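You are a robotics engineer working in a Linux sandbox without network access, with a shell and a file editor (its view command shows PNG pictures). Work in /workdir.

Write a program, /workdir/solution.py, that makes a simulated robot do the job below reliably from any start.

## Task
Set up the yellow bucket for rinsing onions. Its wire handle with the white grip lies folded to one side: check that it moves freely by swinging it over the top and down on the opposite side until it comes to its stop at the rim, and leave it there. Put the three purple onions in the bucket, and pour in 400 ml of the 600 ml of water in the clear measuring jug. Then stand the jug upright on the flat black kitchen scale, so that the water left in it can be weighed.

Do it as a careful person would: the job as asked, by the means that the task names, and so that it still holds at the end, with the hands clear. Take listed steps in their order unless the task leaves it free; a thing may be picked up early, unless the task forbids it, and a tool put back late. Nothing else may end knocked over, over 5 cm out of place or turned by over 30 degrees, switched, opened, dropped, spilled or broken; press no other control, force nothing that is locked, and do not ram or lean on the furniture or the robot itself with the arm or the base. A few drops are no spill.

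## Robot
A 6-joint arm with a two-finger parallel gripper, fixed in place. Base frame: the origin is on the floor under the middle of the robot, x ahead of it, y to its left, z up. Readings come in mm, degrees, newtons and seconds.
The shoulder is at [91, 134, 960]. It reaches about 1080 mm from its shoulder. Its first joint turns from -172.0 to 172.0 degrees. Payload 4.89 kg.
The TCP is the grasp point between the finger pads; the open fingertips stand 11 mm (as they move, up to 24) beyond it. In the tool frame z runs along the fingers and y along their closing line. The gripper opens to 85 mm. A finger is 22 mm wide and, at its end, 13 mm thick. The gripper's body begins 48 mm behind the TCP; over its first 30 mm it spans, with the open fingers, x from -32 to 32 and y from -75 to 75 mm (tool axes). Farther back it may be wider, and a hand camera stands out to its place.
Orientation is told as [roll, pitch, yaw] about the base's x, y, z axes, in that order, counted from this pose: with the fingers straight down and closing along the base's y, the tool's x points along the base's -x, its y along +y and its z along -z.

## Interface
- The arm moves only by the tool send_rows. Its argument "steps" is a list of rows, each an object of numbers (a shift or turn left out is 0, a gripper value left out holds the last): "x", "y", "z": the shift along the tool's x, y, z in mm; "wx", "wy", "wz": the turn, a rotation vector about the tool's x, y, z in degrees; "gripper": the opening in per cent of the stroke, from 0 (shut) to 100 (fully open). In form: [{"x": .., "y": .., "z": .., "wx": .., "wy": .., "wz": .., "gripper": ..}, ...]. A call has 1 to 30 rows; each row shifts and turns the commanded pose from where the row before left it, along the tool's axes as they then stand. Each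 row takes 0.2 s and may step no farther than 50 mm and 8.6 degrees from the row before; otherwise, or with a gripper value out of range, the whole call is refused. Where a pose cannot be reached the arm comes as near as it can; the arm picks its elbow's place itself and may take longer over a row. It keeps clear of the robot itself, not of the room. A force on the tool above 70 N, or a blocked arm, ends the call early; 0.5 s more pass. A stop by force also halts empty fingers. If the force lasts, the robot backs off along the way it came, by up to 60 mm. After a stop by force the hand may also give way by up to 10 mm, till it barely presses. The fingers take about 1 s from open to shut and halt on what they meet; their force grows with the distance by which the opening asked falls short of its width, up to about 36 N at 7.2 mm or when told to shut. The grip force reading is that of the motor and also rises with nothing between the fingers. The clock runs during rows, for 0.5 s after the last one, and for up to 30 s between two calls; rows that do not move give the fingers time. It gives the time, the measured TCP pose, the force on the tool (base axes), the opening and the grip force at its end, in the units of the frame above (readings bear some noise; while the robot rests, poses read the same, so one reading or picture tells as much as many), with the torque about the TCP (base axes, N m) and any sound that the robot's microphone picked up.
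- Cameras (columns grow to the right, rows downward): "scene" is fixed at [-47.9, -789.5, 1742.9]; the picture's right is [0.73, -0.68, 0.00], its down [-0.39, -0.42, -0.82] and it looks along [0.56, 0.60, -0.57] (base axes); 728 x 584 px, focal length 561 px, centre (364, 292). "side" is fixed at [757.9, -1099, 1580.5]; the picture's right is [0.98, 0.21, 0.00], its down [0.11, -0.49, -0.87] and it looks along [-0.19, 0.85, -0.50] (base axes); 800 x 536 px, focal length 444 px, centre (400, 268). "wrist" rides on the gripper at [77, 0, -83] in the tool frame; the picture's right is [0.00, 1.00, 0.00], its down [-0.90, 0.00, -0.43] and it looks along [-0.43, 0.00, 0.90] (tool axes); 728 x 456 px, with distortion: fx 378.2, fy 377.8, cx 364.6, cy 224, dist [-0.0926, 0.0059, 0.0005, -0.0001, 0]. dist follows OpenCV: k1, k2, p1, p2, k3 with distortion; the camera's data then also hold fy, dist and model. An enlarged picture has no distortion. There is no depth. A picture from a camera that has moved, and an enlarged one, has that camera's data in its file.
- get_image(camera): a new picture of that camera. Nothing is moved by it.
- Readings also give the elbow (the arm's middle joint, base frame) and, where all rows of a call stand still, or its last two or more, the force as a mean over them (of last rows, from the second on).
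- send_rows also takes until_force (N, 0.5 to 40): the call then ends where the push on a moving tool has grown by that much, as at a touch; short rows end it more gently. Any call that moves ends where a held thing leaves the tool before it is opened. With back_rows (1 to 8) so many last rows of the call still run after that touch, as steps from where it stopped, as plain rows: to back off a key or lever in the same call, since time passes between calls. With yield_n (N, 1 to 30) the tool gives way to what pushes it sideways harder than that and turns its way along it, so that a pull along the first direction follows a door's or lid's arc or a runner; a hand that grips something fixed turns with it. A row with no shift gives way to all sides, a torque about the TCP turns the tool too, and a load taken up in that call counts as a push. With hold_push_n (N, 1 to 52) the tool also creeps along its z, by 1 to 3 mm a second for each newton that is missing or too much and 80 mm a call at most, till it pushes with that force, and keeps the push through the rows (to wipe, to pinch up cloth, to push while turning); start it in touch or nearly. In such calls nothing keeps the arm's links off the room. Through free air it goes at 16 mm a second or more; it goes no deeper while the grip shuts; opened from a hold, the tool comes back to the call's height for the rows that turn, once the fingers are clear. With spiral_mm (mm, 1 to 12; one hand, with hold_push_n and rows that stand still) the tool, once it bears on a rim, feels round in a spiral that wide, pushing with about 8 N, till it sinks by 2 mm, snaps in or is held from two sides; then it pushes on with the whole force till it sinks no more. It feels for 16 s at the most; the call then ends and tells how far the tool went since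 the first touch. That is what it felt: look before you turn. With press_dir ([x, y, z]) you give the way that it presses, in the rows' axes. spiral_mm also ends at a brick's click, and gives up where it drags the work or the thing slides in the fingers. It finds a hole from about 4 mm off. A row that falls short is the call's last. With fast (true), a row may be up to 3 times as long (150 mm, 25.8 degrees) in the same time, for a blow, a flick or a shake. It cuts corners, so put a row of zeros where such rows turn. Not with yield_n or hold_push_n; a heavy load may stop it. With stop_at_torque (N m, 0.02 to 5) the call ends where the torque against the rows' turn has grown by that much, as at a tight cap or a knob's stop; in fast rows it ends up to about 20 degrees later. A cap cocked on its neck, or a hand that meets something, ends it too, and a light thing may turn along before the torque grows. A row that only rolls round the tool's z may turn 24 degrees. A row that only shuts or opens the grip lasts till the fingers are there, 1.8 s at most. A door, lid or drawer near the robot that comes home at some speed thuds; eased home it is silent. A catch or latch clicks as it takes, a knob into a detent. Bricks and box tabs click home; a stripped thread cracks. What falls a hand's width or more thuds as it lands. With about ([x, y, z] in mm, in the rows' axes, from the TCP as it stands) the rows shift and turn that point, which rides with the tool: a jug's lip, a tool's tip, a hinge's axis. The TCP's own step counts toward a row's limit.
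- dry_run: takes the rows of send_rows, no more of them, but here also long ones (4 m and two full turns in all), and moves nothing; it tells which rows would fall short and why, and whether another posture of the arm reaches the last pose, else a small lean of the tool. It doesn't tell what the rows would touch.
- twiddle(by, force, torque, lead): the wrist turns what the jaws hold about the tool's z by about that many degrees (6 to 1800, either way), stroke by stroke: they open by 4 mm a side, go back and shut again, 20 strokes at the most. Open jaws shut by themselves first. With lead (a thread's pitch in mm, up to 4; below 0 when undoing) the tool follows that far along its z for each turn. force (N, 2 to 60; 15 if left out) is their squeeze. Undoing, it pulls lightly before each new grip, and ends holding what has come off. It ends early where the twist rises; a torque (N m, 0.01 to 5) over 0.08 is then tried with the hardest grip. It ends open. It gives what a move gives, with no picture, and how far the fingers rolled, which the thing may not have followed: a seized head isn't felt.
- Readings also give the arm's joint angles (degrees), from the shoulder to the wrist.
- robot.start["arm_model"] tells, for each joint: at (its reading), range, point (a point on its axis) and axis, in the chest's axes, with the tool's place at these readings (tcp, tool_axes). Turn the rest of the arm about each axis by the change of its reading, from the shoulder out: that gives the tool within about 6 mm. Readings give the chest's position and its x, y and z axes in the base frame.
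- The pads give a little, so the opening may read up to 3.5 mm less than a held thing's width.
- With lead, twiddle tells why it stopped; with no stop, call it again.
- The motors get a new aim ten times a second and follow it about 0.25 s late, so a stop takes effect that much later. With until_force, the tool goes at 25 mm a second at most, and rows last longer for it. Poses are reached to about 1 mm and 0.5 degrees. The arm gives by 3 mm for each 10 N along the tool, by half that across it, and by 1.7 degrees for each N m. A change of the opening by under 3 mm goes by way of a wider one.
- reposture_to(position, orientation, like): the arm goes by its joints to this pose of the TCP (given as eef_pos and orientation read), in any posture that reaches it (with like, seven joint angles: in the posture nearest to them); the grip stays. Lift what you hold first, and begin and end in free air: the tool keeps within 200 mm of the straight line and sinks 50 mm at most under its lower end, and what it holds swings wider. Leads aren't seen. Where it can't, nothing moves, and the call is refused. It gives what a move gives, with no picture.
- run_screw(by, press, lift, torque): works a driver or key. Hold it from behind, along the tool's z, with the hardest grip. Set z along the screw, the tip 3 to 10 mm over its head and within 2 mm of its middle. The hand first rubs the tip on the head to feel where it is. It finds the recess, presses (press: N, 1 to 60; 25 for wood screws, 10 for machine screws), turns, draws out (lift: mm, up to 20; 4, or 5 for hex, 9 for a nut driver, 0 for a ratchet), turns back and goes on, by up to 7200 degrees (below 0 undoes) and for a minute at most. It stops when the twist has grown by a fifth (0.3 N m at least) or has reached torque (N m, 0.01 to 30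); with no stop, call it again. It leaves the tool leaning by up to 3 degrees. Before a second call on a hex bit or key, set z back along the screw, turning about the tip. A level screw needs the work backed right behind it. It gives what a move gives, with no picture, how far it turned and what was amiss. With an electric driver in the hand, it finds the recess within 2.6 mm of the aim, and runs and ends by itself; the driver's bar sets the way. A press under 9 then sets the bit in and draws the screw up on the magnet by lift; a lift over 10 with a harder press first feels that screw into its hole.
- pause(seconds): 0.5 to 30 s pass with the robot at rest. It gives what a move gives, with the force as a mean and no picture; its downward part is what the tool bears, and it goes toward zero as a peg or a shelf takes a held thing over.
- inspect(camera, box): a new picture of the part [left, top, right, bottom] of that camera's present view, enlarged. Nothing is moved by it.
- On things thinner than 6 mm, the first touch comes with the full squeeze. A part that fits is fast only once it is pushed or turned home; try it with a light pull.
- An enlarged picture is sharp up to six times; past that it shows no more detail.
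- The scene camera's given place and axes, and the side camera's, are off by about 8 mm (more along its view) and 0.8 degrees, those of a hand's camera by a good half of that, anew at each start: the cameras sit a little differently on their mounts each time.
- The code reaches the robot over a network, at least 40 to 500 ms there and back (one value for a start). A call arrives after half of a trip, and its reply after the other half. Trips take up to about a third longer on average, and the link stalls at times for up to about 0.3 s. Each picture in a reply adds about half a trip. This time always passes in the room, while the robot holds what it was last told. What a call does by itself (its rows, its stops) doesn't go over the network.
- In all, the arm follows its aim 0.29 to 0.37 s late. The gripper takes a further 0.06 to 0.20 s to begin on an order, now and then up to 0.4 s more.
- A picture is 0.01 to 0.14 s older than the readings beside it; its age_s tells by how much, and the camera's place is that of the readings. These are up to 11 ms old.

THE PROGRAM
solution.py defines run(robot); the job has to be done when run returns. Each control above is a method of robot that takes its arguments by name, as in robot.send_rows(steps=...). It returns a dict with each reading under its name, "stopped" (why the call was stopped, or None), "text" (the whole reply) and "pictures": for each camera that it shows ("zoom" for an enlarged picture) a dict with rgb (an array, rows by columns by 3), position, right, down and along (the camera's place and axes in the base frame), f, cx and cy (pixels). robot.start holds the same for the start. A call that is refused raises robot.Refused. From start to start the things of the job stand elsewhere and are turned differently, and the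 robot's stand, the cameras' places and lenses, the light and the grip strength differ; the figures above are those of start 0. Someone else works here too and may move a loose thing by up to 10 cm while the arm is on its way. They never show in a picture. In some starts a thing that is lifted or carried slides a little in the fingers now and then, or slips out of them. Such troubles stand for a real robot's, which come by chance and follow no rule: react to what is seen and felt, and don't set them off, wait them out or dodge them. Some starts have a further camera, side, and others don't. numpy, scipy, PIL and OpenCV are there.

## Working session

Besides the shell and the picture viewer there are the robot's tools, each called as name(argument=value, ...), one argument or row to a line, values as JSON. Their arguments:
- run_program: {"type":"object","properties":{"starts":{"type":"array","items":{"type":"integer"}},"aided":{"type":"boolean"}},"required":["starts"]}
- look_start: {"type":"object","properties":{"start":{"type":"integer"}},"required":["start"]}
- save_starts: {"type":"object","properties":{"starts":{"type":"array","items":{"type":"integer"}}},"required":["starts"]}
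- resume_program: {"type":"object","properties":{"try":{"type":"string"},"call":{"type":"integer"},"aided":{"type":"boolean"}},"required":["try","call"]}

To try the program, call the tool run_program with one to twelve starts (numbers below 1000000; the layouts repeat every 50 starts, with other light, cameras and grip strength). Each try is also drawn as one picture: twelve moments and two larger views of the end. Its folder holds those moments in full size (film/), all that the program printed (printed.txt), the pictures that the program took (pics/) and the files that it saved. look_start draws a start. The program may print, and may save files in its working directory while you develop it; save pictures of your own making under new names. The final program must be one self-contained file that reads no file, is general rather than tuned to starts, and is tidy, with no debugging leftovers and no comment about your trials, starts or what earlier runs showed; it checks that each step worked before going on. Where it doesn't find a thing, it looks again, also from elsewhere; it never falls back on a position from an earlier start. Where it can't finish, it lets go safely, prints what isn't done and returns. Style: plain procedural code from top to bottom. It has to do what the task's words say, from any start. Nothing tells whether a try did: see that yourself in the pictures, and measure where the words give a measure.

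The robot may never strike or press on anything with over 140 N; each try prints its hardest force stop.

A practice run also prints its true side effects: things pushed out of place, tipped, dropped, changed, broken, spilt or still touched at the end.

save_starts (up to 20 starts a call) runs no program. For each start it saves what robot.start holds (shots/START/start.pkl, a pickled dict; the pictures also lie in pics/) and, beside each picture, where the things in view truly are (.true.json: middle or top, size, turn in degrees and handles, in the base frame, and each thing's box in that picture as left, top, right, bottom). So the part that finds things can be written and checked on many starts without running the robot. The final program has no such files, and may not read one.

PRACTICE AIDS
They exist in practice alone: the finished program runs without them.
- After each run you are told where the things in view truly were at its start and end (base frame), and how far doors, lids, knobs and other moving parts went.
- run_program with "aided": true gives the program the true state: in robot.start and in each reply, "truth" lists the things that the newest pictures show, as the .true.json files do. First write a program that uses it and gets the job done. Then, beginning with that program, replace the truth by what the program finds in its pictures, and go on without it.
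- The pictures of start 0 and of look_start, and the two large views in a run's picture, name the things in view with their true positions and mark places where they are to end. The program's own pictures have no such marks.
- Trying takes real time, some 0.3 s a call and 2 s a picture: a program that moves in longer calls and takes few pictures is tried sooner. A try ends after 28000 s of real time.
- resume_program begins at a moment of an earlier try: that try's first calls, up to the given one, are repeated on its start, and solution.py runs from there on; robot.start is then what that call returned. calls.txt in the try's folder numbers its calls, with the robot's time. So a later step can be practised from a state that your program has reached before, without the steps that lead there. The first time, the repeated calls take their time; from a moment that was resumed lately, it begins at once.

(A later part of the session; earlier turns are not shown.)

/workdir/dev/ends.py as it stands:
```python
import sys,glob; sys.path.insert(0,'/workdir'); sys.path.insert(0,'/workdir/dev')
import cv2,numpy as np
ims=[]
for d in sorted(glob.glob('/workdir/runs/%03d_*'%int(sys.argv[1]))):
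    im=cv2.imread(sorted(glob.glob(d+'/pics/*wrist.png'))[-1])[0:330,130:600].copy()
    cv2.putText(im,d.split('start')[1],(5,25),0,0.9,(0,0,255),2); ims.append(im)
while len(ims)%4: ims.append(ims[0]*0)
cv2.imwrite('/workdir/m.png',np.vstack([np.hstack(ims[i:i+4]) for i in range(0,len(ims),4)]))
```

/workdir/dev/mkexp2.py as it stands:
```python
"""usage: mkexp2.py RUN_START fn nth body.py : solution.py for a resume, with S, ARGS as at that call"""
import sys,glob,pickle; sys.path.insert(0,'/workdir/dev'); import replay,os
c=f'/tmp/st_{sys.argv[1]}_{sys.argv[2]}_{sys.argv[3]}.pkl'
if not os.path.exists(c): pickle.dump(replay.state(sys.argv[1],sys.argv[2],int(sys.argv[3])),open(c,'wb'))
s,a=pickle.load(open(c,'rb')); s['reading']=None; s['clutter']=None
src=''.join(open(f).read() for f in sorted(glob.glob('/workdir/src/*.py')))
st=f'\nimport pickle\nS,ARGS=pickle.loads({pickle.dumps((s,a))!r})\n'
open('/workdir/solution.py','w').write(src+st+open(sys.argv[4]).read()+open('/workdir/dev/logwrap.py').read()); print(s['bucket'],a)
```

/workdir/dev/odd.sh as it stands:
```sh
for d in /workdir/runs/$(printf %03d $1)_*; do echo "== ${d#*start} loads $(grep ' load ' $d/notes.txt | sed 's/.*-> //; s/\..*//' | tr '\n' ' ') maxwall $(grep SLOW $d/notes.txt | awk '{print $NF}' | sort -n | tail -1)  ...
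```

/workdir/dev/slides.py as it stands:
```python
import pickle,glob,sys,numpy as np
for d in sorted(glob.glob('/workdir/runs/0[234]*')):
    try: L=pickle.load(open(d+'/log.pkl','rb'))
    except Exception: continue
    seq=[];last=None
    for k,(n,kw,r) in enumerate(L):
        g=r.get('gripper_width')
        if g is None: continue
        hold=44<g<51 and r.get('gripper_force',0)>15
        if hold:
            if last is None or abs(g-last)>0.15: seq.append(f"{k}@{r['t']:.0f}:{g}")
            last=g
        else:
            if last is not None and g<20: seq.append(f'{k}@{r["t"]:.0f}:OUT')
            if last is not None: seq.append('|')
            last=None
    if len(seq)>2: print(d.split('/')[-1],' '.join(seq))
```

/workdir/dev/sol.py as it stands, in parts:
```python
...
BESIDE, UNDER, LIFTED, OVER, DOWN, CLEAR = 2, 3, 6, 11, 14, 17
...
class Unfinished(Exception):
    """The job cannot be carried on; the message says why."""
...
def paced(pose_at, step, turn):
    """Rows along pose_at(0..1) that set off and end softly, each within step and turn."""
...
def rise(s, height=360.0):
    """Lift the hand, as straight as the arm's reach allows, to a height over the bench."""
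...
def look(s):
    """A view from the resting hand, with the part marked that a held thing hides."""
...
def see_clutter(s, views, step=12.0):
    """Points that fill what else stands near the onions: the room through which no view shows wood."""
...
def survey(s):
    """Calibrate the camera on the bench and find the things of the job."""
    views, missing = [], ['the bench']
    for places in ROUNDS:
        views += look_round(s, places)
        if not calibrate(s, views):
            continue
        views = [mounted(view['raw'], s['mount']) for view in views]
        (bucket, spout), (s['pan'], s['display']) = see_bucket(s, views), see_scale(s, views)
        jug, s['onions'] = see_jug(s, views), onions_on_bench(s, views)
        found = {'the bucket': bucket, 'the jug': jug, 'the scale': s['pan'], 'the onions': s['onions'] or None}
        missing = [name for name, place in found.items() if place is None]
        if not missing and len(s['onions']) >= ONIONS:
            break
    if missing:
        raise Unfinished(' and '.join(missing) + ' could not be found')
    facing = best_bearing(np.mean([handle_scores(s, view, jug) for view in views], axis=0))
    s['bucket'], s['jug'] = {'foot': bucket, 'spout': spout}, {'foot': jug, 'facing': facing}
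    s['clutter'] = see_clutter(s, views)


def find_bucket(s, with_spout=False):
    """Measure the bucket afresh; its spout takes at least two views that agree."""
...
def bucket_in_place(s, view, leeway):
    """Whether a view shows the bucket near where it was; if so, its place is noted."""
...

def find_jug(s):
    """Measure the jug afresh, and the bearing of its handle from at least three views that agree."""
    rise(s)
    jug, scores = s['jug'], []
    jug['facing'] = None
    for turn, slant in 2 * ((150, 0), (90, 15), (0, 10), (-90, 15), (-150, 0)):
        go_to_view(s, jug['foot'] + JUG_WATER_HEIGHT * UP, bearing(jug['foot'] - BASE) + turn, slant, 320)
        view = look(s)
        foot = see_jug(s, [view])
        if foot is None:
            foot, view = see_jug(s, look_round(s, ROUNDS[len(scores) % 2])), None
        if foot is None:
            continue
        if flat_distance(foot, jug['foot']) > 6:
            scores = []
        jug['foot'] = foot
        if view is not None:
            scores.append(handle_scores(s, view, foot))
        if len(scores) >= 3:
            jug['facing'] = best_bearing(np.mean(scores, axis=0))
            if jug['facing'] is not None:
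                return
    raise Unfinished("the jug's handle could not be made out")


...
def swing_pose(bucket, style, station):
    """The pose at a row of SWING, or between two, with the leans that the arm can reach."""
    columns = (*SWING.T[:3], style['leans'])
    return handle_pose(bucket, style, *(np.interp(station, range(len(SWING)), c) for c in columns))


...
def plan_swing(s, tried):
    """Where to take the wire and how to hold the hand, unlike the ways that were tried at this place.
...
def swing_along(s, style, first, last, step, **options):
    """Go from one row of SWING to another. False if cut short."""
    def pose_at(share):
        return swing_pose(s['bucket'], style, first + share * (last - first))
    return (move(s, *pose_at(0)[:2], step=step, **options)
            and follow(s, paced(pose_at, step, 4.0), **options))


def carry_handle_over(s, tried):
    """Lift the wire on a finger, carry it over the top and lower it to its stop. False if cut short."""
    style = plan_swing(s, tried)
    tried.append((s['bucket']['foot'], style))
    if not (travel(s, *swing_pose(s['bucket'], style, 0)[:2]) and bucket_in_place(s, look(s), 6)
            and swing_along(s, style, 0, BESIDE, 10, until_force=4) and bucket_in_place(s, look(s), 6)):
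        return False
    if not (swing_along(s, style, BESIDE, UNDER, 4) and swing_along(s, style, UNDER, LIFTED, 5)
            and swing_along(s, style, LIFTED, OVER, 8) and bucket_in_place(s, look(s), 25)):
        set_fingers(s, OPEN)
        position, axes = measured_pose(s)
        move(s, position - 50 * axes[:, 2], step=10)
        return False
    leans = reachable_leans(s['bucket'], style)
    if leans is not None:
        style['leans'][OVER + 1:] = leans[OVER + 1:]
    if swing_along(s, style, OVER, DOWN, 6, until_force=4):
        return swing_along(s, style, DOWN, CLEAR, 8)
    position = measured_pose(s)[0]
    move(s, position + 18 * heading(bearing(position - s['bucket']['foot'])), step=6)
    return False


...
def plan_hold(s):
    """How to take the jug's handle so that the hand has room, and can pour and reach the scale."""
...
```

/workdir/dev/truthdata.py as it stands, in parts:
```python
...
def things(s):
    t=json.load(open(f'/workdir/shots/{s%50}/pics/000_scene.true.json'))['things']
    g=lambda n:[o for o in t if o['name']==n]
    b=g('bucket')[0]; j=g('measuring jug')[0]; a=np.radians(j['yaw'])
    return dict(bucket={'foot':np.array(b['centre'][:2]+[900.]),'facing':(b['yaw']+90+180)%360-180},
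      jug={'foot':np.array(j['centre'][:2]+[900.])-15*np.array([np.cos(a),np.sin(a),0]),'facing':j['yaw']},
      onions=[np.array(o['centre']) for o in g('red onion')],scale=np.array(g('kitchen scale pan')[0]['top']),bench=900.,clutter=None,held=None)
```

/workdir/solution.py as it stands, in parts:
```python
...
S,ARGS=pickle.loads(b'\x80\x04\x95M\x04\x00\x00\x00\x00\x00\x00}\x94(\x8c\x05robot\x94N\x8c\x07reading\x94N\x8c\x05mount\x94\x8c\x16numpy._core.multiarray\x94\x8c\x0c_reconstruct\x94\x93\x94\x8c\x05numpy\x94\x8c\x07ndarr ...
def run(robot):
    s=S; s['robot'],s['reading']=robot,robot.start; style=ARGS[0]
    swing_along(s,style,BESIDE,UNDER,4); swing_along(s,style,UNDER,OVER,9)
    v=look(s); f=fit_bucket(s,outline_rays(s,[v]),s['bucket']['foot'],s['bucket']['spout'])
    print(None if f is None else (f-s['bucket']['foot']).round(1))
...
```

resume_program(
  try="046_start444",
  call=31,
)

```text
start 444: the program ran to its end; ended at 83 s after 6 calls; force stops 0; side effects: bucket/bail is still touched; picture: runs/049_start444/film.png
truly, at the start (base frame, mm): bucket handle middle [776.0, 297.0, 1138.0], turned to -93.0 degrees (shut 93.0, open -93.0); red onion middle [573.0, -120.0, 932.0], turned -125.0 degrees; bucket middle [651.0, 253.0, 1032.0], turned -71.0 degrees; red onion middle [780.0, -232.0, 931.0], turned -167.0 degrees; red onion middle [878.0, -334.0, 926.0], turned -7.0 degrees; measuring jug middle [548.0, -285.0, 972.0], turned 88.0 degrees; kitchen scale pan top [662.0, -550.0, 918.0], turned -90.0 degrees
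truly, at the end (base frame, mm): bucket handle middle [578.0, 233.0, 1259.0], turned to 30.7 degrees (shut 93.0, open -93.0); red onion middle [573.0, -120.0, 932.0], turned -125.0 degrees; bucket middle [642.0, 255.0, 1032.0], turned -72.0 degrees; red onion middle [780.0, -232.0, 931.0], turned -167.0 degrees; red onion middle [878.0, -334.0, 926.0], turned -7.0 degrees; measuring jug middle [548.0, -285.0, 972.0], turned 88.0 degrees; kitchen scale pan top [662.0, -550.0, 918.0], turned -90.0 degrees; hand brush middle [909.0, 250.0, 939.0], turned -90.0 degrees; scrubbing brush middle [874.0, -17.0, 942.0], turned -90.0 degrees; lid middle [1044.0, 270.0, 1160.0], turned -90.0 degrees
truly, parts that move: bucket handle turns from 93 (shut) to -93 (open) degrees: -93 at the start, -93 to 30.7 on the way, 30.7 at the end
[-10.   -0.4   0. ]
```

```bash
cd /workdir && cat > dev/e9.py <<'EOF'
def run(robot):
    s=S; s['robot'],s['reading']=robot,robot.start; style=ARGS[0]
    s['bucket']['foot']=s['bucket']['foot']+np.array([2.5,0,0])
    swing_along(s,style,BESIDE,UNDER,4); swing_along(s,style,UNDER,OVER,9)
EOF
python3 dev/mkexp2.py 46_444 swing_along 2 dev/e9.py >/dev/null
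```

```text
(no output)
```

resume_program(
  try="046_start444",
  call=31,
)

```text
start 444: the program ran to its end; ended at 82 s after 4 calls; force stops 0; side effects: bucket/bail is still touched; picture: runs/050_start444/film.png
truly, at the start (base frame, mm): bucket handle middle [776.0, 297.0, 1138.0], turned to -93.0 degrees (shut 93.0, open -93.0); red onion middle [573.0, -120.0, 932.0], turned -125.0 degrees; bucket middle [651.0, 253.0, 1032.0], turned -71.0 degrees; red onion middle [780.0, -232.0, 931.0], turned -167.0 degrees; red onion middle [878.0, -334.0, 926.0], turned -7.0 degrees; measuring jug middle [548.0, -285.0, 972.0], turned 88.0 degrees; kitchen scale pan top [662.0, -550.0, 918.0], turned -90.0 degrees
truly, at the end (base frame, mm): bucket handle middle [583.0, 234.0, 1262.0], turned to 28.4 degrees (shut 93.0, open -93.0); red onion middle [573.0, -120.0, 932.0], turned -125.0 degrees; bucket middle [643.0, 254.0, 1032.0], turned -72.0 degrees; red onion middle [780.0, -232.0, 931.0], turned -167.0 degrees; red onion middle [878.0, -334.0, 926.0], turned -7.0 degrees; measuring jug middle [548.0, -285.0, 972.0], turned 88.0 degrees; kitchen scale pan top [662.0, -550.0, 918.0], turned -90.0 degrees; hand brush middle [909.0, 250.0, 939.0], turned -90.0 degrees; scrubbing brush middle [874.0, -17.0, 942.0], turned -90.0 degrees; lid middle [1044.0, 270.0, 1160.0], turned -90.0 degrees
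truly, parts that move: bucket handle turns from 93 (shut) to -93 (open) degrees: -93 at the start, -93 to 28.4 on the way, 28.4 at the end
```

```bash
cd /workdir && sed -i 's/\[2.5,0,0\]/[-2.5,0,0]/' dev/e9.py && python3 dev/mkexp2.py 46_444 swing_along 2 dev/e9.py >/dev/null
```

```text
(no output)
```

resume_program(
  try="046_start444",
  call=31,
)

```text
start 444: the program ran to its end; ended at 82 s after 4 calls; force stops 0; side effects: bucket/bail is still touched; picture: runs/051_start444/film.png
truly, at the start (base frame, mm): bucket handle middle [776.0, 297.0, 1138.0], turned to -93.0 degrees (shut 93.0, open -93.0); red onion middle [573.0, -120.0, 932.0], turned -125.0 degrees; bucket middle [651.0, 253.0, 1032.0], turned -71.0 degrees; red onion middle [780.0, -232.0, 931.0], turned -167.0 degrees; red onion middle [878.0, -334.0, 926.0], turned -7.0 degrees; measuring jug middle [548.0, -285.0, 972.0], turned 88.0 degrees; kitchen scale pan top [662.0, -550.0, 918.0], turned -90.0 degrees
truly, at the end (base frame, mm): bucket handle middle [576.0, 233.0, 1258.0], turned to 31.6 degrees (shut 93.0, open -93.0); red onion middle [573.0, -120.0, 932.0], turned -125.0 degrees; bucket middle [642.0, 255.0, 1032.0], turned -72.0 degrees; red onion middle [780.0, -232.0, 931.0], turned -167.0 degrees; red onion middle [878.0, -334.0, 926.0], turned -7.0 degrees; measuring jug middle [548.0, -285.0, 972.0], turned 88.0 degrees; kitchen scale pan top [662.0, -550.0, 918.0], turned -90.0 degrees; hand brush middle [909.0, 250.0, 939.0], turned -90.0 degrees; scrubbing brush middle [874.0, -17.0, 942.0], turned -90.0 degrees
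truly, parts that move: bucket handle turns from 93 (shut) to -93 (open) degrees: -93 at the start, -93 to 31.6 on the way, 31.6 at the end
```

```bash
cd /workdir && python3 - <<'EOF'
def sub(p,a,b):
    t=open(p).read(); assert t.count(a)==1,(p,a); open(p,'w').write(t.replace(a,b))
sub('src/50_steps.py',"""    if not (swing_along(s, style, BESIDE, UNDER, 4) and swing_along(s, style, UNDER, LIFTED, 5)
            and swing_along(s, style, LIFTED, OVER, 8) and bucket_in_place(s, look(s), 25)):""",
"""    if not (swing_along(s, style, BESIDE, UNDER, 4) and swing_along(s, style, UNDER, OVER, 9)
            and bucket_in_place(s, look(s), 25)):""")
sub('src/45_find.py',"""    s['clutter'] = see_clutter(s, views)
""","""    s['clutter'] = see_clutter(s, views)
    if facing is None:
        find_jug(s)
""")
sub('src/45_find.py',"""from at least three views that agree.\"\"\"
    rise(s)
    jug, scores""","""from at least three views that agree; or False.\"\"\"
    rise(s)
    jug, scores""")
sub('src/45_find.py',"""            if jug['facing'] is not None:
                return
    raise Unfinished("the jug's handle could not be made out")""","""            if jug['facing'] is not None:
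                return True
    return False""")
sub('src/70_jug.py',"""        find_jug(s)
        s['hold'] = plan_hold(s)""","""        if not find_jug(s):
            raise Unfinished("the jug's handle could not be made out")
        s['hold'] = plan_hold(s)""")
EOF
sh build.sh; for d in runs/03[7-9]* runs/04[0-6]*; do [ -f $d/notes.txt ] && grep -m1 best_bearing $d/notes.txt | grep None | sed "s|^|$(basename $d)|"; done; ls -d runs/03[7-9]* runs/04[0-6]* | wc -l; python3 - <<'EOF'
import sys; sys.path.insert(0,'/workdir/dev')
import sol,truthdata,numpy as np
from sol import *
for st in (0,5,17,44):
    s=truthdata.things(st); p=plan_swing(s,[])
    P=paced(lambda sh: swing_pose(s['bucket'],p,UNDER+sh*(OVER-UNDER)),9,4.0); print(st,len(P))
EOF
```

```text
041_start342  18 t=   0.0 best_bearing -> None  (0.0s)
041_start347  18 t=   0.0 best_bearing -> None  (0.0s)
041_start349  18 t=   0.0 best_bearing -> None  (0.0s)
043_start19  18 t=   0.0 best_bearing -> None  (0.0s)
043_start24  18 t=   0.0 best_bearing -> None  (0.0s)
043_start3  18 t=   0.0 best_bearing -> None  (0.0s)
044_start19  18 t=   0.0 best_bearing -> None  (0.0s)
044_start3  18 t=   0.0 best_bearing -> None  (0.0s)
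046_start437  18 t=   0.0 best_bearing -> None  (0.0s)
77
0 34
5 34
17 34
44 30
```

run_program(
  starts=[437,494,487,462,486,458,492,497,499,474,455,467],
)

```text
start 437: the program ran to its end; ended at 563 s after 186 calls; force stops 0; side effects: none; picture: runs/052_start437/film.png
truly, at the start (base frame, mm): bucket handle middle [699.0, 236.0, 1138.0], turned to -93.0 degrees (shut 93.0, open -93.0); red onion middle [518.0, -120.0, 932.0], turned 20.0 degrees; bucket middle [578.0, 181.0, 1032.0], turned -65.0 degrees; red onion middle [638.0, -144.0, 931.0], turned -163.0 degrees; red onion middle [798.0, -286.0, 926.0], turned -128.0 degrees; measuring jug middle [680.0, -301.0, 972.0], turned -92.0 degrees; kitchen scale pan top [612.0, -550.0, 918.0], turned -90.0 degrees
truly, at the end (base frame, mm): bucket handle middle [455.0, 121.0, 1138.0], turned to 93.0 degrees (shut 93.0, open -93.0); red onion middle [581.0, 187.0, 936.0], turned 67.0 degrees; bucket middle [576.0, 177.0, 1032.0], turned -65.0 degrees; red onion middle [640.0, 162.0, 936.0], turned -159.0 degrees; red onion middle [528.0, 154.0, 930.0], turned -118.0 degrees; measuring jug middle [603.0, -535.0, 990.0], turned 135.0 degrees; kitchen scale pan top [612.0, -550.0, 918.0], turned -90.0 degrees; kitchen scale middle [594.0, -550.0, 909.0], turned -90.0 degrees; large sizing ring middle [810.0, -614.0, 949.0], turned 0.0 degrees; small sizing ring middle [655.0, -709.0, 936.0], turned 0.0 degrees; kitchen scale tare button middle [508.0, -605.0, 919.0], slid to -0.0 (shut 0.0, open 2.0); marker pen middle [824.0, -450.0, 909.0], turned -82.0 degrees; lid middle [974.0, -520.0, 996.0], turned -90.0 degrees; onion middle [816.0, -774.0, 941.0], turned 0.0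 degrees; onion middle [882.0, -730.0, 944.0], turned 0.0 degrees; sample box middle [974.0, -520.0, 949.0], turned -90.0 degrees
truly, parts that move: bucket handle turns from 93 (shut) to -93 (open) degrees: -93 at the start, -93 to 93 on the way, 93 at the end; kitchen scale tare button slides from 0 (shut) to 2 (open) mm: -0 at the start, -0 to -0 on the way, -0 at the end; spray bottle trigger turns from 0 (shut) to 20 (open) degrees: -0 at the start, -0 to -0 on the way, -0 at the end; left packing bench drawer slides from 0 (shut) to 415 (open) mm: 0 at the start, 0 to 0 on the way, 0 at the end; right packing bench drawer slides from 0 (shut) to 415 (open) mm: 0 at the start, 0 to 0 on the way, 0 at the end
The job is done; 401 ml were poured.

start 494: the program ran to its end; ended at 451 s after 162 calls; force stops 0; side effects: none; picture: runs/052_start494/film.png
truly, at the start (base frame, mm): bucket handle middle [776.0, 297.0, 1138.0], turned to -93.0 degrees (shut 93.0, open -93.0); red onion middle [573.0, -120.0, 932.0], turned -125.0 degrees; bucket middle [651.0, 253.0, 1032.0], turned -71.0 degrees; red onion middle [780.0, -232.0, 931.0], turned -167.0 degrees; red onion middle [878.0, -334.0, 926.0], turned -7.0 degrees; measuring jug middle [548.0, -285.0, 972.0], turned 88.0 degrees; kitchen scale pan top [662.0, -550.0, 918.0], turned -90.0 degrees
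truly, at the end (base frame, mm): bucket handle middle [521.0, 213.0, 1138.0], turned to 93.0 degrees (shut 93.0, open -93.0); red onion middle [655.0, 269.0, 936.0], turned -95.0 degrees; bucket middle [647.0, 255.0, 1032.0], turned -72.0 degrees; red onion middle [575.0, 240.0, 927.0], turned -49.0 degrees; red onion middle [695.0, 203.0, 928.0], turned 90.0 degrees; measuring jug middle [651.0, -536.0, 990.0], turned 134.0 degrees; kitchen scale pan top [662.0, -550.0, 918.0], turned -90.0 degrees; kitchen scale middle [644.0, -550.0, 909.0], turned -90.0 degrees; large sizing ring middle [860.0, -614.0, 949.0], turned 0.0 degrees; small sizing ring middle [705.0, -709.0, 936.0], turned 0.0 degrees; kitchen scale tare button middle [558.0, -605.0, 919.0], slid to -0.0 (shut 0.0, open 2.0); marker pen middle [874.0, -450.0, 909.0], turned -82.0 degrees; lid middle [1024.0, -520.0, 996.0], turned -90.0 degrees; onion middle [866.0, -774.0, 941.0], turned 0.0 degrees; onion middle [932.0, -730.0, 944.0], turned 0.0 degrees; sample box middle [1024.0, -520.0, 949.0], turned -90.0 degrees
truly, parts that move: bucket handle turns from 93 (shut) to -93 (open) degrees: -93 at the start, -93 to 93 on the way, 93 at the end; kitchen scale tare button slides from 0 (shut) to 2 (open) mm: -0 at the start, -0 to -0 on the way, -0 at the end; spray bottle trigger turns from 0 (shut) to 20 (open) degrees: -0 at the start, -0 to -0 on the way, -0 at the end; left packing bench drawer slides from 0 (shut) to 415 (open) mm: 0 at the start, 0 to 0 on the way, 0 at the end
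The job is done; 391 ml were poured.

start 487: the program ran to its end; ended at 534 s after 191 calls; force stops 0; side effects: none; picture: runs/052_start487/film.png
truly, at the start (base frame, mm): bucket handle middle [699.0, 236.0, 1138.0], turned to -93.0 degrees (shut 93.0, open -93.0); red onion middle [518.0, -120.0, 932.0], turned 20.0 degrees; bucket middle [578.0, 181.0, 1032.0], turned -65.0 degrees; red onion middle [638.0, -144.0, 931.0], turned -163.0 degrees; red onion middle [798.0, -286.0, 926.0], turned -128.0 degrees; measuring jug middle [680.0, -301.0, 972.0], turned -92.0 degrees; kitchen scale pan top [612.0, -550.0, 918.0], turned -90.0 degrees
truly, at the end (base frame, mm): bucket handle middle [456.0, 120.0, 1138.0], turned to 93.0 degrees (shut 93.0, open -93.0); red onion middle [581.0, 185.0, 936.0], turned 67.0 degrees; bucket middle [576.0, 175.0, 1032.0], turned -65.0 degrees; red onion middle [638.0, 155.0, 936.0], turned -157.0 degrees; red onion middle [529.0, 152.0, 930.0], turned -125.0 degrees; measuring jug middle [597.0, -535.0, 990.0], turned 136.0 degrees; kitchen scale pan top [612.0, -550.0, 918.0], turned -90.0 degrees; kitchen scale middle [594.0, -550.0, 909.0], turned -90.0 degrees; large sizing ring middle [810.0, -614.0, 949.0], turned 0.0 degrees; small sizing ring middle [655.0, -709.0, 936.0], turned 0.0 degrees; kitchen scale tare button middle [508.0, -605.0, 919.0], slid to -0.0 (shut 0.0, open 2.0); marker pen middle [824.0, -450.0, 909.0], turned -82.0 degrees; lid middle [974.0, -520.0, 996.0], turned -90.0 degrees; onion middle [816.0, -774.0, 941.0], turned 0.0 degrees; onion middle [882.0, -730.0, 944.0], turned 0.0 degrees; sample box middle [974.0, -520.0, 949.0], turned -90.0 degrees
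truly, parts that move: bucket handle turns from 93 (shut) to -93 (open) degrees: -93 at the start, -93 to 93 on the way, 93 at the end; spray bottle trigger turns from 0 (shut) to 20 (open) degrees: -0 at the start, -0 to -0 on the way, -0 at the end; kitchen scale tare button slides from 0 (shut) to 2 (open) mm: -0 at the start, -0 to -0 on the way, -0 at the end; left packing bench drawer slides from 0 (shut) to 415 (open) mm: 0 at the start, 0 to 0 on the way, 0 at the end; right packing bench drawer slides from 0 (shut) to 415 (open) mm: 0 at the start, 0 to 0 on the way, 0 at the end
The job is done; 392 ml were poured.

start 462: the program ran to its end; ended at 544 s after 181 calls; force stops 0; side effects: none; picture: runs/052_start462/film.png
truly, at the start (base frame, mm): bucket handle middle [700.0, 329.0, 1138.0], turned to -93.0 degrees (shut 93.0, open -93.0); red onion middle [488.0, -59.0, 932.0], turned -180.0 degrees; bucket middle [582.0, 268.0, 1032.0], turned -63.0 degrees; red onion middle [768.0, -261.0, 931.0], turned 163.0 degrees; red onion middle [803.0, -147.0, 926.0], turned 162.0 degrees; measuring jug middle [558.0, -240.0, 972.0], turned -11.0 degrees; kitchen scale pan top [562.0, -550.0, 918.0], turned -90.0 degrees
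truly, at the end (base frame, mm): bucket handle middle [457.0, 206.0, 1138.0], turned to 93.0 degrees (shut 93.0, open -93.0); red onion middle [598.0, 281.0, 936.0], turned -140.0 degrees; bucket middle [575.0, 266.0, 1032.0], turned -63.0 degrees; red onion middle [505.0, 254.0, 932.0], turned 102.0 degrees; red onion middle [526.0, 307.0, 932.0], turned -151.0 degrees; measuring jug middle [557.0, -538.0, 990.0], turned 132.0 degrees; kitchen scale pan top [562.0, -550.0, 918.0], turned -90.0 degrees; large sizing ring middle [760.0, -614.0, 949.0], turned 0.0 degrees; kitchen scale middle [544.0, -550.0, 909.0], turned -90.0 degrees; small sizing ring middle [605.0, -709.0, 936.0], turned 0.0 degrees; kitchen scale tare button middle [458.0, -605.0, 919.0], slid to -0.0 (shut 0.0, open 2.0); marker pen middle [774.0, -450.0, 909.0], turned -82.0 degrees; lid middle [924.0, -520.0, 996.0], turned -90.0 degrees; onion middle [766.0, -774.0, 941.0], turned 0.0 degrees; onion middle [832.0, -730.0, 944.0], turned 0.0 degrees; sample box middle [924.0, -520.0, 949.0], turned -90.0 degrees
truly, parts that move: bucket handle turns from 93 (shut) to -93 (open) degrees: -93 at the start, -93 to 93 on the way, 93 at the end; spray bottle trigger turns from 0 (shut) to 20 (open) degrees: -0 at the start, -0 to -0 on the way, -0 at the end; kitchen scale tare button slides from 0 (shut) to 2 (open) mm: -0 at the start, -0 to -0 on the way, -0 at the end; left packing bench drawer slides from 0 (shut) to 415 (open) mm: 0 at the start, 0 to 0 on the way, 0 at the end; right packing bench drawer slides from 0 (shut) to 415 (open) mm: 0 at the start, 0 to 0 on the way, 0 at the end
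The job is done; 391 ml were poured.

start 486: the program ran to its end; ended at 543 s after 182 calls; force stops 0; side effects: none; picture: runs/052_start486/film.png
truly, at the start (base frame, mm): bucket handle middle [703.0, 330.0, 1138.0], turned to -93.0 degrees (shut 93.0, open -93.0); red onion middle [480.0, -31.0, 932.0], turned -62.0 degrees; bucket middle [580.0, 280.0, 1032.0], turned -68.0 degrees; red onion middle [738.0, -42.0, 931.0], turned -169.0 degrees; red onion middle [808.0, -256.0, 926.0], turned -111.0 degrees; measuring jug middle [659.0, -230.0, 972.0], turned 123.0 degrees; kitchen scale pan top [612.0, -500.0, 918.0], turned -90.0 degrees
truly, at the end (base frame, mm): bucket handle middle [451.0, 231.0, 1138.0], turned to 93.0 degrees (shut 93.0, open -93.0); red onion middle [590.0, 288.0, 936.0], turned -30.0 degrees; bucket middle [575.0, 280.0, 1032.0], turned -68.0 degrees; red onion middle [522.0, 234.0, 929.0], turned 11.0 degrees; red onion middle [518.0, 286.0, 931.0], turned -58.0 degrees; measuring jug middle [598.0, -487.0, 990.0], turned 145.0 degrees; kitchen scale pan top [612.0, -500.0, 918.0], turned -90.0 degrees; large sizing ring middle [810.0, -564.0, 949.0], turned 0.0 degrees; kitchen scale middle [594.0, -500.0, 909.0], turned -90.0 degrees; small sizing ring middle [655.0, -659.0, 936.0], turned 0.0 degrees; kitchen scale tare button middle [508.0, -555.0, 919.0], slid to -0.0 (shut 0.0, open 2.0); marker pen middle [824.0, -400.0, 909.0], turned -82.0 degrees; lid middle [974.0, -470.0, 996.0], turned -90.0 degrees; onion middle [816.0, -724.0, 941.0], turned 0.0 degrees; onion middle [882.0, -680.0, 944.0], turned 0.0 degrees; sample box middle [974.0, -470.0, 949.0], turned -90.0 degrees
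truly, parts that move: bucket handle turns from 93 (shut) to -93 (open) degrees: -93 at the start, -93 to 93 on the way, 93 at the end; kitchen scale tare button slides from 0 (shut) to 2 (open) mm: -0 at the start, -0 to -0 on the way, -0 at the end; spray bottle trigger turns from 0 (shut) to 20 (open) degrees: -0 at the start, -0 to -0 on the way, -0 at the end; left packing bench drawer slides from 0 (shut) to 415 (open) mm: 0 at the start, 0 to 0 on the way, 0 at the end
The job is done; 393 ml were poured.

start 458: the program ran to its end; ended at 486 s after 168 calls; force stops 0; side effects: none; picture: runs/052_start458/film.png
truly, at the start (base frame, mm): bucket handle middle [736.0, 68.0, 1138.0], turned to -93.0 degrees (shut 93.0, open -93.0); red onion middle [491.0, -155.0, 932.0], turned 53.0 degrees; bucket middle [603.0, 66.0, 1032.0], turned -89.0 degrees; red onion middle [591.0, -168.0, 931.0], turned -78.0 degrees; red onion middle [788.0, -341.0, 926.0], turned -79.0 degrees; measuring jug middle [585.0, -319.0, 972.0], turned -79.0 degrees; kitchen scale pan top [612.0, -600.0, 918.0], turned -90.0 degrees
truly, at the end (base frame, mm): bucket handle middle [467.0, 68.0, 1138.0], turned to 93.0 degrees (shut 93.0, open -93.0); red onion middle [610.0, 84.0, 937.0], turned 74.0 degrees; bucket middle [599.0, 69.0, 1032.0], turned -90.0 degrees; red onion middle [554.0, 45.0, 934.0], turned -89.0 degrees; red onion middle [542.0, 97.0, 932.0], turned -157.0 degrees; measuring jug middle [602.0, -583.0, 990.0], turned 135.0 degrees; kitchen scale pan top [612.0, -600.0, 918.0], turned -90.0 degrees; kitchen scale middle [594.0, -600.0, 909.0], turned -90.0 degrees; large sizing ring middle [810.0, -664.0, 949.0], turned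 0.0 degrees; small sizing ring middle [655.0, -759.0, 936.0], turned 0.0 degrees; kitchen scale tare button middle [508.0, -655.0, 919.0], slid to -0.0 (shut 0.0, open 2.0); marker pen middle [824.0, -500.0, 909.0], turned -82.0 degrees; lid middle [974.0, -570.0, 996.0], turned -90.0 degrees; onion middle [816.0, -824.0, 941.0], turned 0.0 degrees; onion middle [882.0, -780.0, 944.0], turned 0.0 degrees; sample box middle [974.0, -570.0, 949.0], turned -90.0 degrees
truly, parts that move: bucket handle turns from 93 (shut) to -93 (open) degrees: -93 at the start, -93 to 93 on the way, 93 at the end; spray bottle trigger turns from 0 (shut) to 20 (open) degrees: -0 at the start, -0 to -0 on the way, -0 at the end; left packing bench drawer slides from 0 (shut) to 415 (open) mm: 0 at the start, 0 to 0 on the way, 0 at the end; kitchen scale tare button slides from 0 (shut) to 2 (open) mm: -0 at the start, -0 to -0 on the way, -0 at the end; right packing bench drawer slides from 0 (shut) to 415 (open) mm: 0 at the start, 0 to 0 on the way, 0 at the end
The job is done; 396 ml were poured.

start 492: the program ran to its end; ended at 452 s after 162 calls; force stops 0; side effects: none; picture: runs/052_start492/film.png
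truly, at the start (base frame, mm): bucket handle middle [703.0, 221.0, 1138.0], turned to -93.0 degrees (shut 93.0, open -93.0); red onion middle [525.0, -40.0, 932.0], turned -137.0 degrees; bucket middle [575.0, 254.0, 1032.0], turned -104.0 degrees; red onion middle [687.0, -21.0, 931.0], turned 61.0 degrees; red onion middle [565.0, -148.0, 926.0], turned -74.0 degrees; measuring jug middle [665.0, -314.0, 972.0], turned -95.0 degrees; kitchen scale pan top [562.0, -550.0, 918.0], turned -90.0 degrees
truly, at the end (base frame, mm): bucket handle middle [446.0, 293.0, 1138.0], turned to 93.0 degrees (shut 93.0, open -93.0); red onion middle [583.0, 264.0, 936.0], turned -100.0 degrees; bucket middle [574.0, 259.0, 1032.0], turned -105.0 degrees; red onion middle [647.0, 289.0, 927.0], turned 107.0 degrees; red onion middle [628.0, 221.0, 930.0], turned 29.0 degrees; measuring jug middle [548.0, -535.0, 990.0], turned 133.0 degrees; kitchen scale pan top [562.0, -550.0, 918.0], turned -90.0 degrees; large sizing ring middle [760.0, -614.0, 949.0], turned 0.0 degrees; kitchen scale middle [544.0, -550.0, 909.0], turned -90.0 degrees; small sizing ring middle [605.0, -709.0, 936.0], turned 0.0 degrees; kitchen scale tare button middle [458.0, -605.0, 919.0], slid to -0.0 (shut 0.0, open 2.0); marker pen middle [774.0, -450.0, 909.0], turned -82.0 degrees; lid middle [924.0, -520.0, 996.0], turned -90.0 degrees; onion middle [766.0, -774.0, 941.0], turned 0.0 degrees; onion middle [832.0, -730.0, 944.0], turned 0.0 degrees; sample box middle [924.0, -520.0, 949.0], turned -90.0 degrees
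truly, parts that move: bucket handle turns from 93 (shut) to -93 (open) degrees: -93 at the start, -93 to 93 on the way, 93 at the end; spray bottle trigger turns from 0 (shut) to 20 (open) degrees: -0 at the start, -0 to -0 on the way, -0 at the end; kitchen scale tare button slides from 0 (shut) to 2 (open) mm: -0 at the start, -0 to -0 on the way, -0 at the end
The job is done; 396 ml were poured.

start 497: the program ran to its end; ended at 530 s after 180 calls; force stops 0; side effects: none; picture: runs/052_start497/film.png
truly, at the start (base frame, mm): bucket handle middle [492.0, 252.0, 1138.0], turned to -93.0 degrees (shut 93.0, open -93.0); red onion middle [574.0, -65.0, 932.0], turned 75.0 degrees; bucket middle [624.0, 268.0, 1032.0], turned 97.0 degrees; red onion middle [772.0, -22.0, 931.0], turned 85.0 degrees; red onion middle [704.0, -162.0, 926.0], turned -9.0 degrees; measuring jug middle [764.0, -301.0, 972.0], turned 91.0 degrees; kitchen scale pan top [662.0, -500.0, 918.0], turned -90.0 degrees
truly, at the end (base frame, mm): bucket handle middle [756.0, 287.0, 1138.0], turned to 93.0 degrees (shut 93.0, open -93.0); red onion middle [587.0, 293.0, 936.0], turned 160.0 degrees; bucket middle [624.0, 273.0, 1032.0], turned 96.0 degrees; red onion middle [670.0, 321.0, 935.0], turned -170.0 degrees; red onion middle [642.0, 270.0, 931.0], turned 13.0 degrees; measuring jug middle [648.0, -489.0, 990.0], turned 136.0 degrees; kitchen scale pan top [662.0, -500.0, 918.0], turned -90.0 degrees; kitchen scale middle [644.0, -500.0, 909.0], turned -90.0 degrees; large sizing ring middle [860.0, -564.0, 949.0], turned 0.0 degrees; small sizing ring middle [705.0, -659.0, 936.0], turned 0.0 degrees; kitchen scale tare button middle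 [558.0, -555.0, 919.0], slid to -0.0 (shut 0.0, open 2.0); marker pen middle [874.0, -400.0, 909.0], turned -82.0 degrees; lid middle [1024.0, -470.0, 996.0], turned -90.0 degrees; onion middle [866.0, -724.0, 941.0], turned 0.0 degrees; onion middle [932.0, -680.0, 944.0], turned 0.0 degrees; sample box middle [1024.0, -470.0, 949.0], turned -90.0 degrees
truly, parts that move: bucket handle turns from 93 (shut) to -93 (open) degrees: -93 at the start, -93 to 93 on the way, 93 at the end; kitchen scale tare button slides from 0 (shut) to 2 (open) mm: -0 at the start, -0 to -0 on the way, -0 at the end; spray bottle trigger turns from 0 (shut) to 20 (open) degrees: -0 at the start, -0 to -0 on the way, -0 at the end
The job is done; 392 ml were poured.

start 499: the program ran to its end; ended at 468 s after 172 calls; force stops 0; side effects: none; picture: runs/052_start499/film.png
truly, at the start (base frame, mm): bucket handle middle [729.0, 185.0, 1138.0], turned to -93.0 degrees (shut 93.0, open -93.0); red onion middle [592.0, -111.0, 932.0], turned -117.0 degrees; bucket middle [596.0, 184.0, 1032.0], turned -90.0 degrees; red onion middle [719.0, -118.0, 931.0], turned -61.0 degrees; red onion middle [796.0, -352.0, 926.0], turned -120.0 degrees; measuring jug middle [556.0, -409.0, 972.0], turned -14.0 degrees; kitchen scale pan top [612.0, -600.0, 918.0], turned -90.0 degrees
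truly, at the end (base frame, mm): bucket handle middle [456.0, 191.0, 1138.0], turned to 93.0 degrees (shut 93.0, open -93.0); red onion middle [598.0, 198.0, 936.0], turned -86.0 degrees; bucket middle [589.0, 190.0, 1032.0], turned -91.0 degrees; red onion middle [662.0, 180.0, 934.0], turned 42.0 degrees; red onion middle [600.0, 259.0, 930.0], turned -173.0 degrees; measuring jug middle [599.0, -583.0, 990.0], turned 131.0 degrees; kitchen scale pan top [612.0, -600.0, 918.0], turned -90.0 degrees; kitchen scale middle [594.0, -600.0, 909.0], turned -90.0 degrees; large sizing ring middle [810.0, -664.0, 949.0], turned 0.0 degrees; small sizing ring middle [655.0, -759.0, 936.0], turned 0.0 degrees; kitchen scale tare button middle [508.0, -655.0, 919.0], slid to -0.0 (shut 0.0, open 2.0); marker pen middle [824.0, -500.0, 909.0], turned -82.0 degrees; lid middle [974.0, -570.0, 996.0], turned -90.0 degrees; onion middle [816.0, -824.0, 941.0], turned 0.0 degrees; onion middle [882.0, -780.0, 944.0], turned 0.0 degrees; sample box middle [974.0, -570.0, 949.0], turned -90.0 degrees
truly, parts that move: bucket handle turns from 93 (shut) to -93 (open) degrees: -93 at the start, -93 to 93 on the way, 93 at the end; spray bottle trigger turns from 0 (shut) to 20 (open) degrees: -0 at the start, -0 to -0 on the way, -0 at the end; kitchen scale tare button slides from 0 (shut) to 2 (open) mm: -0 at the start, -0 to -0 on the way, -0 at the end; left packing bench drawer slides from 0 (shut) to 415 (open) mm: 0 at the start, 0 to 0 on the way, 0 at the end; right packing bench drawer slides from 0 (shut) to 415 (open) mm: 0 at the start, 0 to 0 on the way, 0 at the end
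The job is done; 398 ml were poured.

start 474: the program ran to its end; ended at 530 s after 180 calls; force stops 0; side effects: none; picture: runs/052_start474/film.png
truly, at the start (base frame, mm): bucket handle middle [611.0, 381.0, 1138.0], turned to -93.0 degrees (shut 93.0, open -93.0); red onion middle [637.0, -4.0, 932.0], turned -22.0 degrees; bucket middle [642.0, 252.0, 1032.0], turned 13.0 degrees; red onion middle [655.0, -138.0, 931.0], turned 2.0 degrees; red onion middle [829.0, -114.0, 926.0], turned -110.0 degrees; measuring jug middle [734.0, -286.0, 972.0], turned -28.0 degrees; kitchen scale pan top [662.0, -500.0, 918.0], turned -90.0 degrees
truly, at the end (base frame, mm): bucket handle middle [678.0, 120.0, 1138.0], turned to 93.0 degrees (shut 93.0, open -93.0); red onion middle [601.0, 257.0, 936.0], turned 30.0 degrees; bucket middle [646.0, 249.0, 1032.0], turned 14.0 degrees; red onion middle [663.0, 252.0, 935.0], turned 35.0 degrees; red onion middle [663.0, 323.0, 932.0], turned -4.0 degrees; measuring jug middle [646.0, -483.0, 990.0], turned 141.0 degrees; kitchen scale pan top [662.0, -500.0, 918.0], turned -90.0 degrees; kitchen scale middle [644.0, -500.0, 909.0], turned -90.0 degrees; large sizing ring middle [860.0, -564.0, 949.0], turned 0.0 degrees; small sizing ring middle [705.0, -659.0, 936.0], turned 0.0 degrees; kitchen scale tare button middle [558.0, -555.0, 919.0], slid to -0.0 (shut 0.0, open 2.0); marker pen middle [874.0, -400.0, 909.0], turned -82.0 degrees; lid middle [1024.0, -470.0, 996.0], turned -90.0 degrees; onion middle [866.0, -724.0, 941.0], turned 0.0 degrees; onion middle [932.0, -680.0, 944.0], turned 0.0 degrees; sample box middle [1024.0, -470.0, 949.0], turned -90.0 degrees
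truly, parts that move: bucket handle turns from 93 (shut) to -93 (open) degrees: -93 at the start, -93 to 93 on the way, 93 at the end; kitchen scale tare button slides from 0 (shut) to 2 (open) mm: -0 at the start, -0 to -0 on the way, -0 at the end; spray bottle trigger turns from 0 (shut) to 20 (open) degrees: -0 at the start, -0 to -0 on the way, -0 at the end
The job is done; 400 ml were poured.

start 455: the program ran to its end; ended at 462 s after 162 calls; force stops 0; side effects: none; picture: runs/052_start455/film.png
truly, at the start (base frame, mm): bucket handle middle [645.0, 214.0, 1138.0], turned to -93.0 degrees (shut 93.0, open -93.0); red onion middle [460.0, -90.0, 932.0], turned -164.0 degrees; bucket middle [512.0, 217.0, 1032.0], turned -91.0 degrees; red onion middle [596.0, -157.0, 931.0], turned -69.0 degrees; red onion middle [674.0, -33.0, 926.0], turned 26.0 degrees; measuring jug middle [576.0, -311.0, 972.0], turned 167.0 degrees; kitchen scale pan top [562.0, -600.0, 918.0], turned -90.0 degrees
truly, at the end (base frame, mm): bucket handle middle [376.0, 225.0, 1138.0], turned to 93.0 degrees (shut 93.0, open -93.0); red onion middle [523.0, 214.0, 936.0], turned -119.0 degrees; bucket middle [509.0, 222.0, 1032.0], turned -91.0 degrees; red onion middle [474.0, 258.0, 934.0], turned -140.0 degrees; red onion middle [507.0, 243.0, 975.0], turned 21.0 degrees; measuring jug middle [551.0, -583.0, 990.0], turned 130.0 degrees; kitchen scale pan top [562.0, -600.0, 918.0], turned -90.0 degrees; kitchen scale middle [544.0, -600.0, 909.0], turned -90.0 degrees; large sizing ring middle [760.0, -664.0, 949.0], turned 0.0 degrees; small sizing ring middle [605.0, -759.0, 936.0], turned 0.0 degrees; kitchen scale tare button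 middle [458.0, -655.0, 919.0], slid to -0.0 (shut 0.0, open 2.0); marker pen middle [774.0, -500.0, 909.0], turned -82.0 degrees; lid middle [924.0, -570.0, 996.0], turned -90.0 degrees; onion middle [766.0, -824.0, 941.0], turned 0.0 degrees; onion middle [832.0, -780.0, 944.0], turned 0.0 degrees; sample box middle [924.0, -570.0, 949.0], turned -90.0 degrees
truly, parts that move: bucket handle turns from 93 (shut) to -93 (open) degrees: -93 at the start, -93 to 93 on the way, 93 at the end; spray bottle trigger turns from 0 (shut) to 20 (open) degrees: -0 at the start, -0 to -0 on the way, -0 at the end; left packing bench drawer slides from 0 (shut) to 415 (open) mm: 0 at the start, 0 to 0 on the way, 0 at the end; kitchen scale tare button slides from 0 (shut) to 2 (open) mm: -0 at the start, -0 to -0 on the way, -0 at the end; right packing bench drawer slides from 0 (shut) to 415 (open) mm: 0 at the start, 0 to 0 on the way, 0 at the end
The job is done; 403 ml were poured.

start 467: the program ran to its end; ended at 437 s after 161 calls; force stops 0; side effects: none; picture: runs/052_start467/film.png
truly, at the start (base frame, mm): bucket handle middle [719.0, 93.0, 1138.0], turned to -93.0 degrees (shut 93.0, open -93.0); red onion middle [610.0, -14.0, 932.0], turned -47.0 degrees; bucket middle [711.0, 225.0, 1032.0], turned -177.0 degrees; red onion middle [752.0, -35.0, 931.0], turned -92.0 degrees; red onion middle [764.0, -228.0, 926.0], turned -101.0 degrees; measuring jug middle [592.0, -234.0, 972.0], turned 25.0 degrees; kitchen scale pan top [662.0, -550.0, 918.0], turned -90.0 degrees
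truly, at the end (base frame, mm): bucket handle middle [706.0, 357.0, 1138.0], turned to 93.0 degrees (shut 93.0, open -93.0); red onion middle [724.0, 223.0, 936.0], turned -9.0 degrees; bucket middle [714.0, 224.0, 1032.0], turned -177.0 degrees; red onion middle [710.0, 154.0, 931.0], turned 64.0 degrees; red onion middle [637.0, 215.0, 931.0], turned 154.0 degrees; measuring jug middle [646.0, -536.0, 990.0], turned 140.0 degrees; kitchen scale pan top [662.0, -550.0, 918.0], turned -90.0 degrees; kitchen scale middle [644.0, -550.0, 909.0], turned -90.0 degrees; large sizing ring middle [860.0, -614.0, 949.0], turned 0.0 degrees; small sizing ring middle [705.0, -709.0, 936.0], turned 0.0 degrees; kitchen scale tare button middle [558.0, -605.0, 919.0], slid to -0.0 (shut 0.0, open 2.0); marker pen middle [874.0, -450.0, 909.0], turned -82.0 degrees; lid middle [1024.0, -520.0, 996.0], turned -90.0 degrees; onion middle [866.0, -774.0, 941.0], turned 0.0 degrees; onion middle [932.0, -730.0, 944.0], turned 0.0 degrees; sample box middle [1024.0, -520.0, 949.0], turned -90.0 degrees
truly, parts that move: bucket handle turns from 93 (shut) to -93 (open) degrees: -93 at the start, -93 to 93 on the way, 93 at the end; kitchen scale tare button slides from 0 (shut) to 2 (open) mm: -0 at the start, -0 to -0 on the way, -0 at the end; spray bottle trigger turns from 0 (shut) to 20 (open) degrees: -0 at the start, -0 to -0 on the way, -0 at the end; left packing bench drawer slides from 0 (shut) to 415 (open) mm: 0 at the start, 0 to 0 on the way, 0 at the end; right packing bench drawer slides from 0 (shut) to 415 (open) mm: 0 at the start, 0 to 0 on the way, 0 at the end
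The job is done; 399 ml were poured.
```

```bash
cd /workdir && cp solution.py dev/good_052.py && rm -rf dev/src_052 && cp -r src dev/src_052 && sh dev/odd.sh 52 | cut -c1-150 | grep -v "SLOW" | head -70; python3 dev/slides.py | grep 052; python3 dev/ends.py 52; python3 -c "
import cv2; i=cv2.imread('m.png'); cv2.imwrite('m.png',cv2.resize(i,None,fx=0.7,fy=0.7,interpolation=cv2.INTER_AREA))"
```

```text
== 437 loads 772 762 538 392 381 361  maxwall 145s last [559.8, -491.9, 1036.5] gap 49.2
18 best_bearing -> None;
== 455 loads 760 759 491 405 356  maxwall 142s last [512.5, -536.7, 1042.5] gap 48.6

== 458 loads 755 759 545 402 363  maxwall 128s last [560.2, -537.4, 1036.4] gap 48.8
120 fit_bucket -> None;120 see_bucket -> [None,None];123 fit_bucket -> None;123 see_bucket -> [None,None];
== 462 loads 773 762 525 400 371  maxwall 148s last [515.5, -492.2, 1036.6] gap 48.8
28 bucket_in_place -> False;28 carry_handle_over -> False;38 see_grip -> False;
== 467 loads 760 758 509 396 359  maxwall 151s last [603.3, -494.9, 1047.6] gap 48.4

== 474 loads 784 758 553 400 368 358  maxwall 123s last [598.9, -443.3, 1033.9] gap 49.2
18 best_bearing -> None;
== 486 loads 759 757 516 392 378 385 363  maxwall 161s last [553.6, -443.7, 1047.0] gap 47.5

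== 487 loads 759 756 553 395 363  maxwall 130s last [552.6, -490.3, 1036.4] gap 48.6
18 best_bearing -> None;34 bucket_in_place -> False;34 carry_handle_over -> False;43 see_grip -> False;
== 492 loads 757 764 569 391 369  maxwall 138s last [506.3, -488.9, 1034.3] gap 48.9

== 494 loads 754 756 537 400 364  maxwall 143s last [605.2, -494.9, 1034.6] gap 48.9
21 see_grip -> False;
== 497 loads 763 760 498 403 374 368  maxwall 156s last [599.0, -451.1, 1045.5] gap 47.8
18 best_bearing -> None;
== 499 loads 761 767 552 407 370  maxwall 105s last [556.9, -536.7, 1033.6] gap 49.3
18 best_bearing -> None;
```

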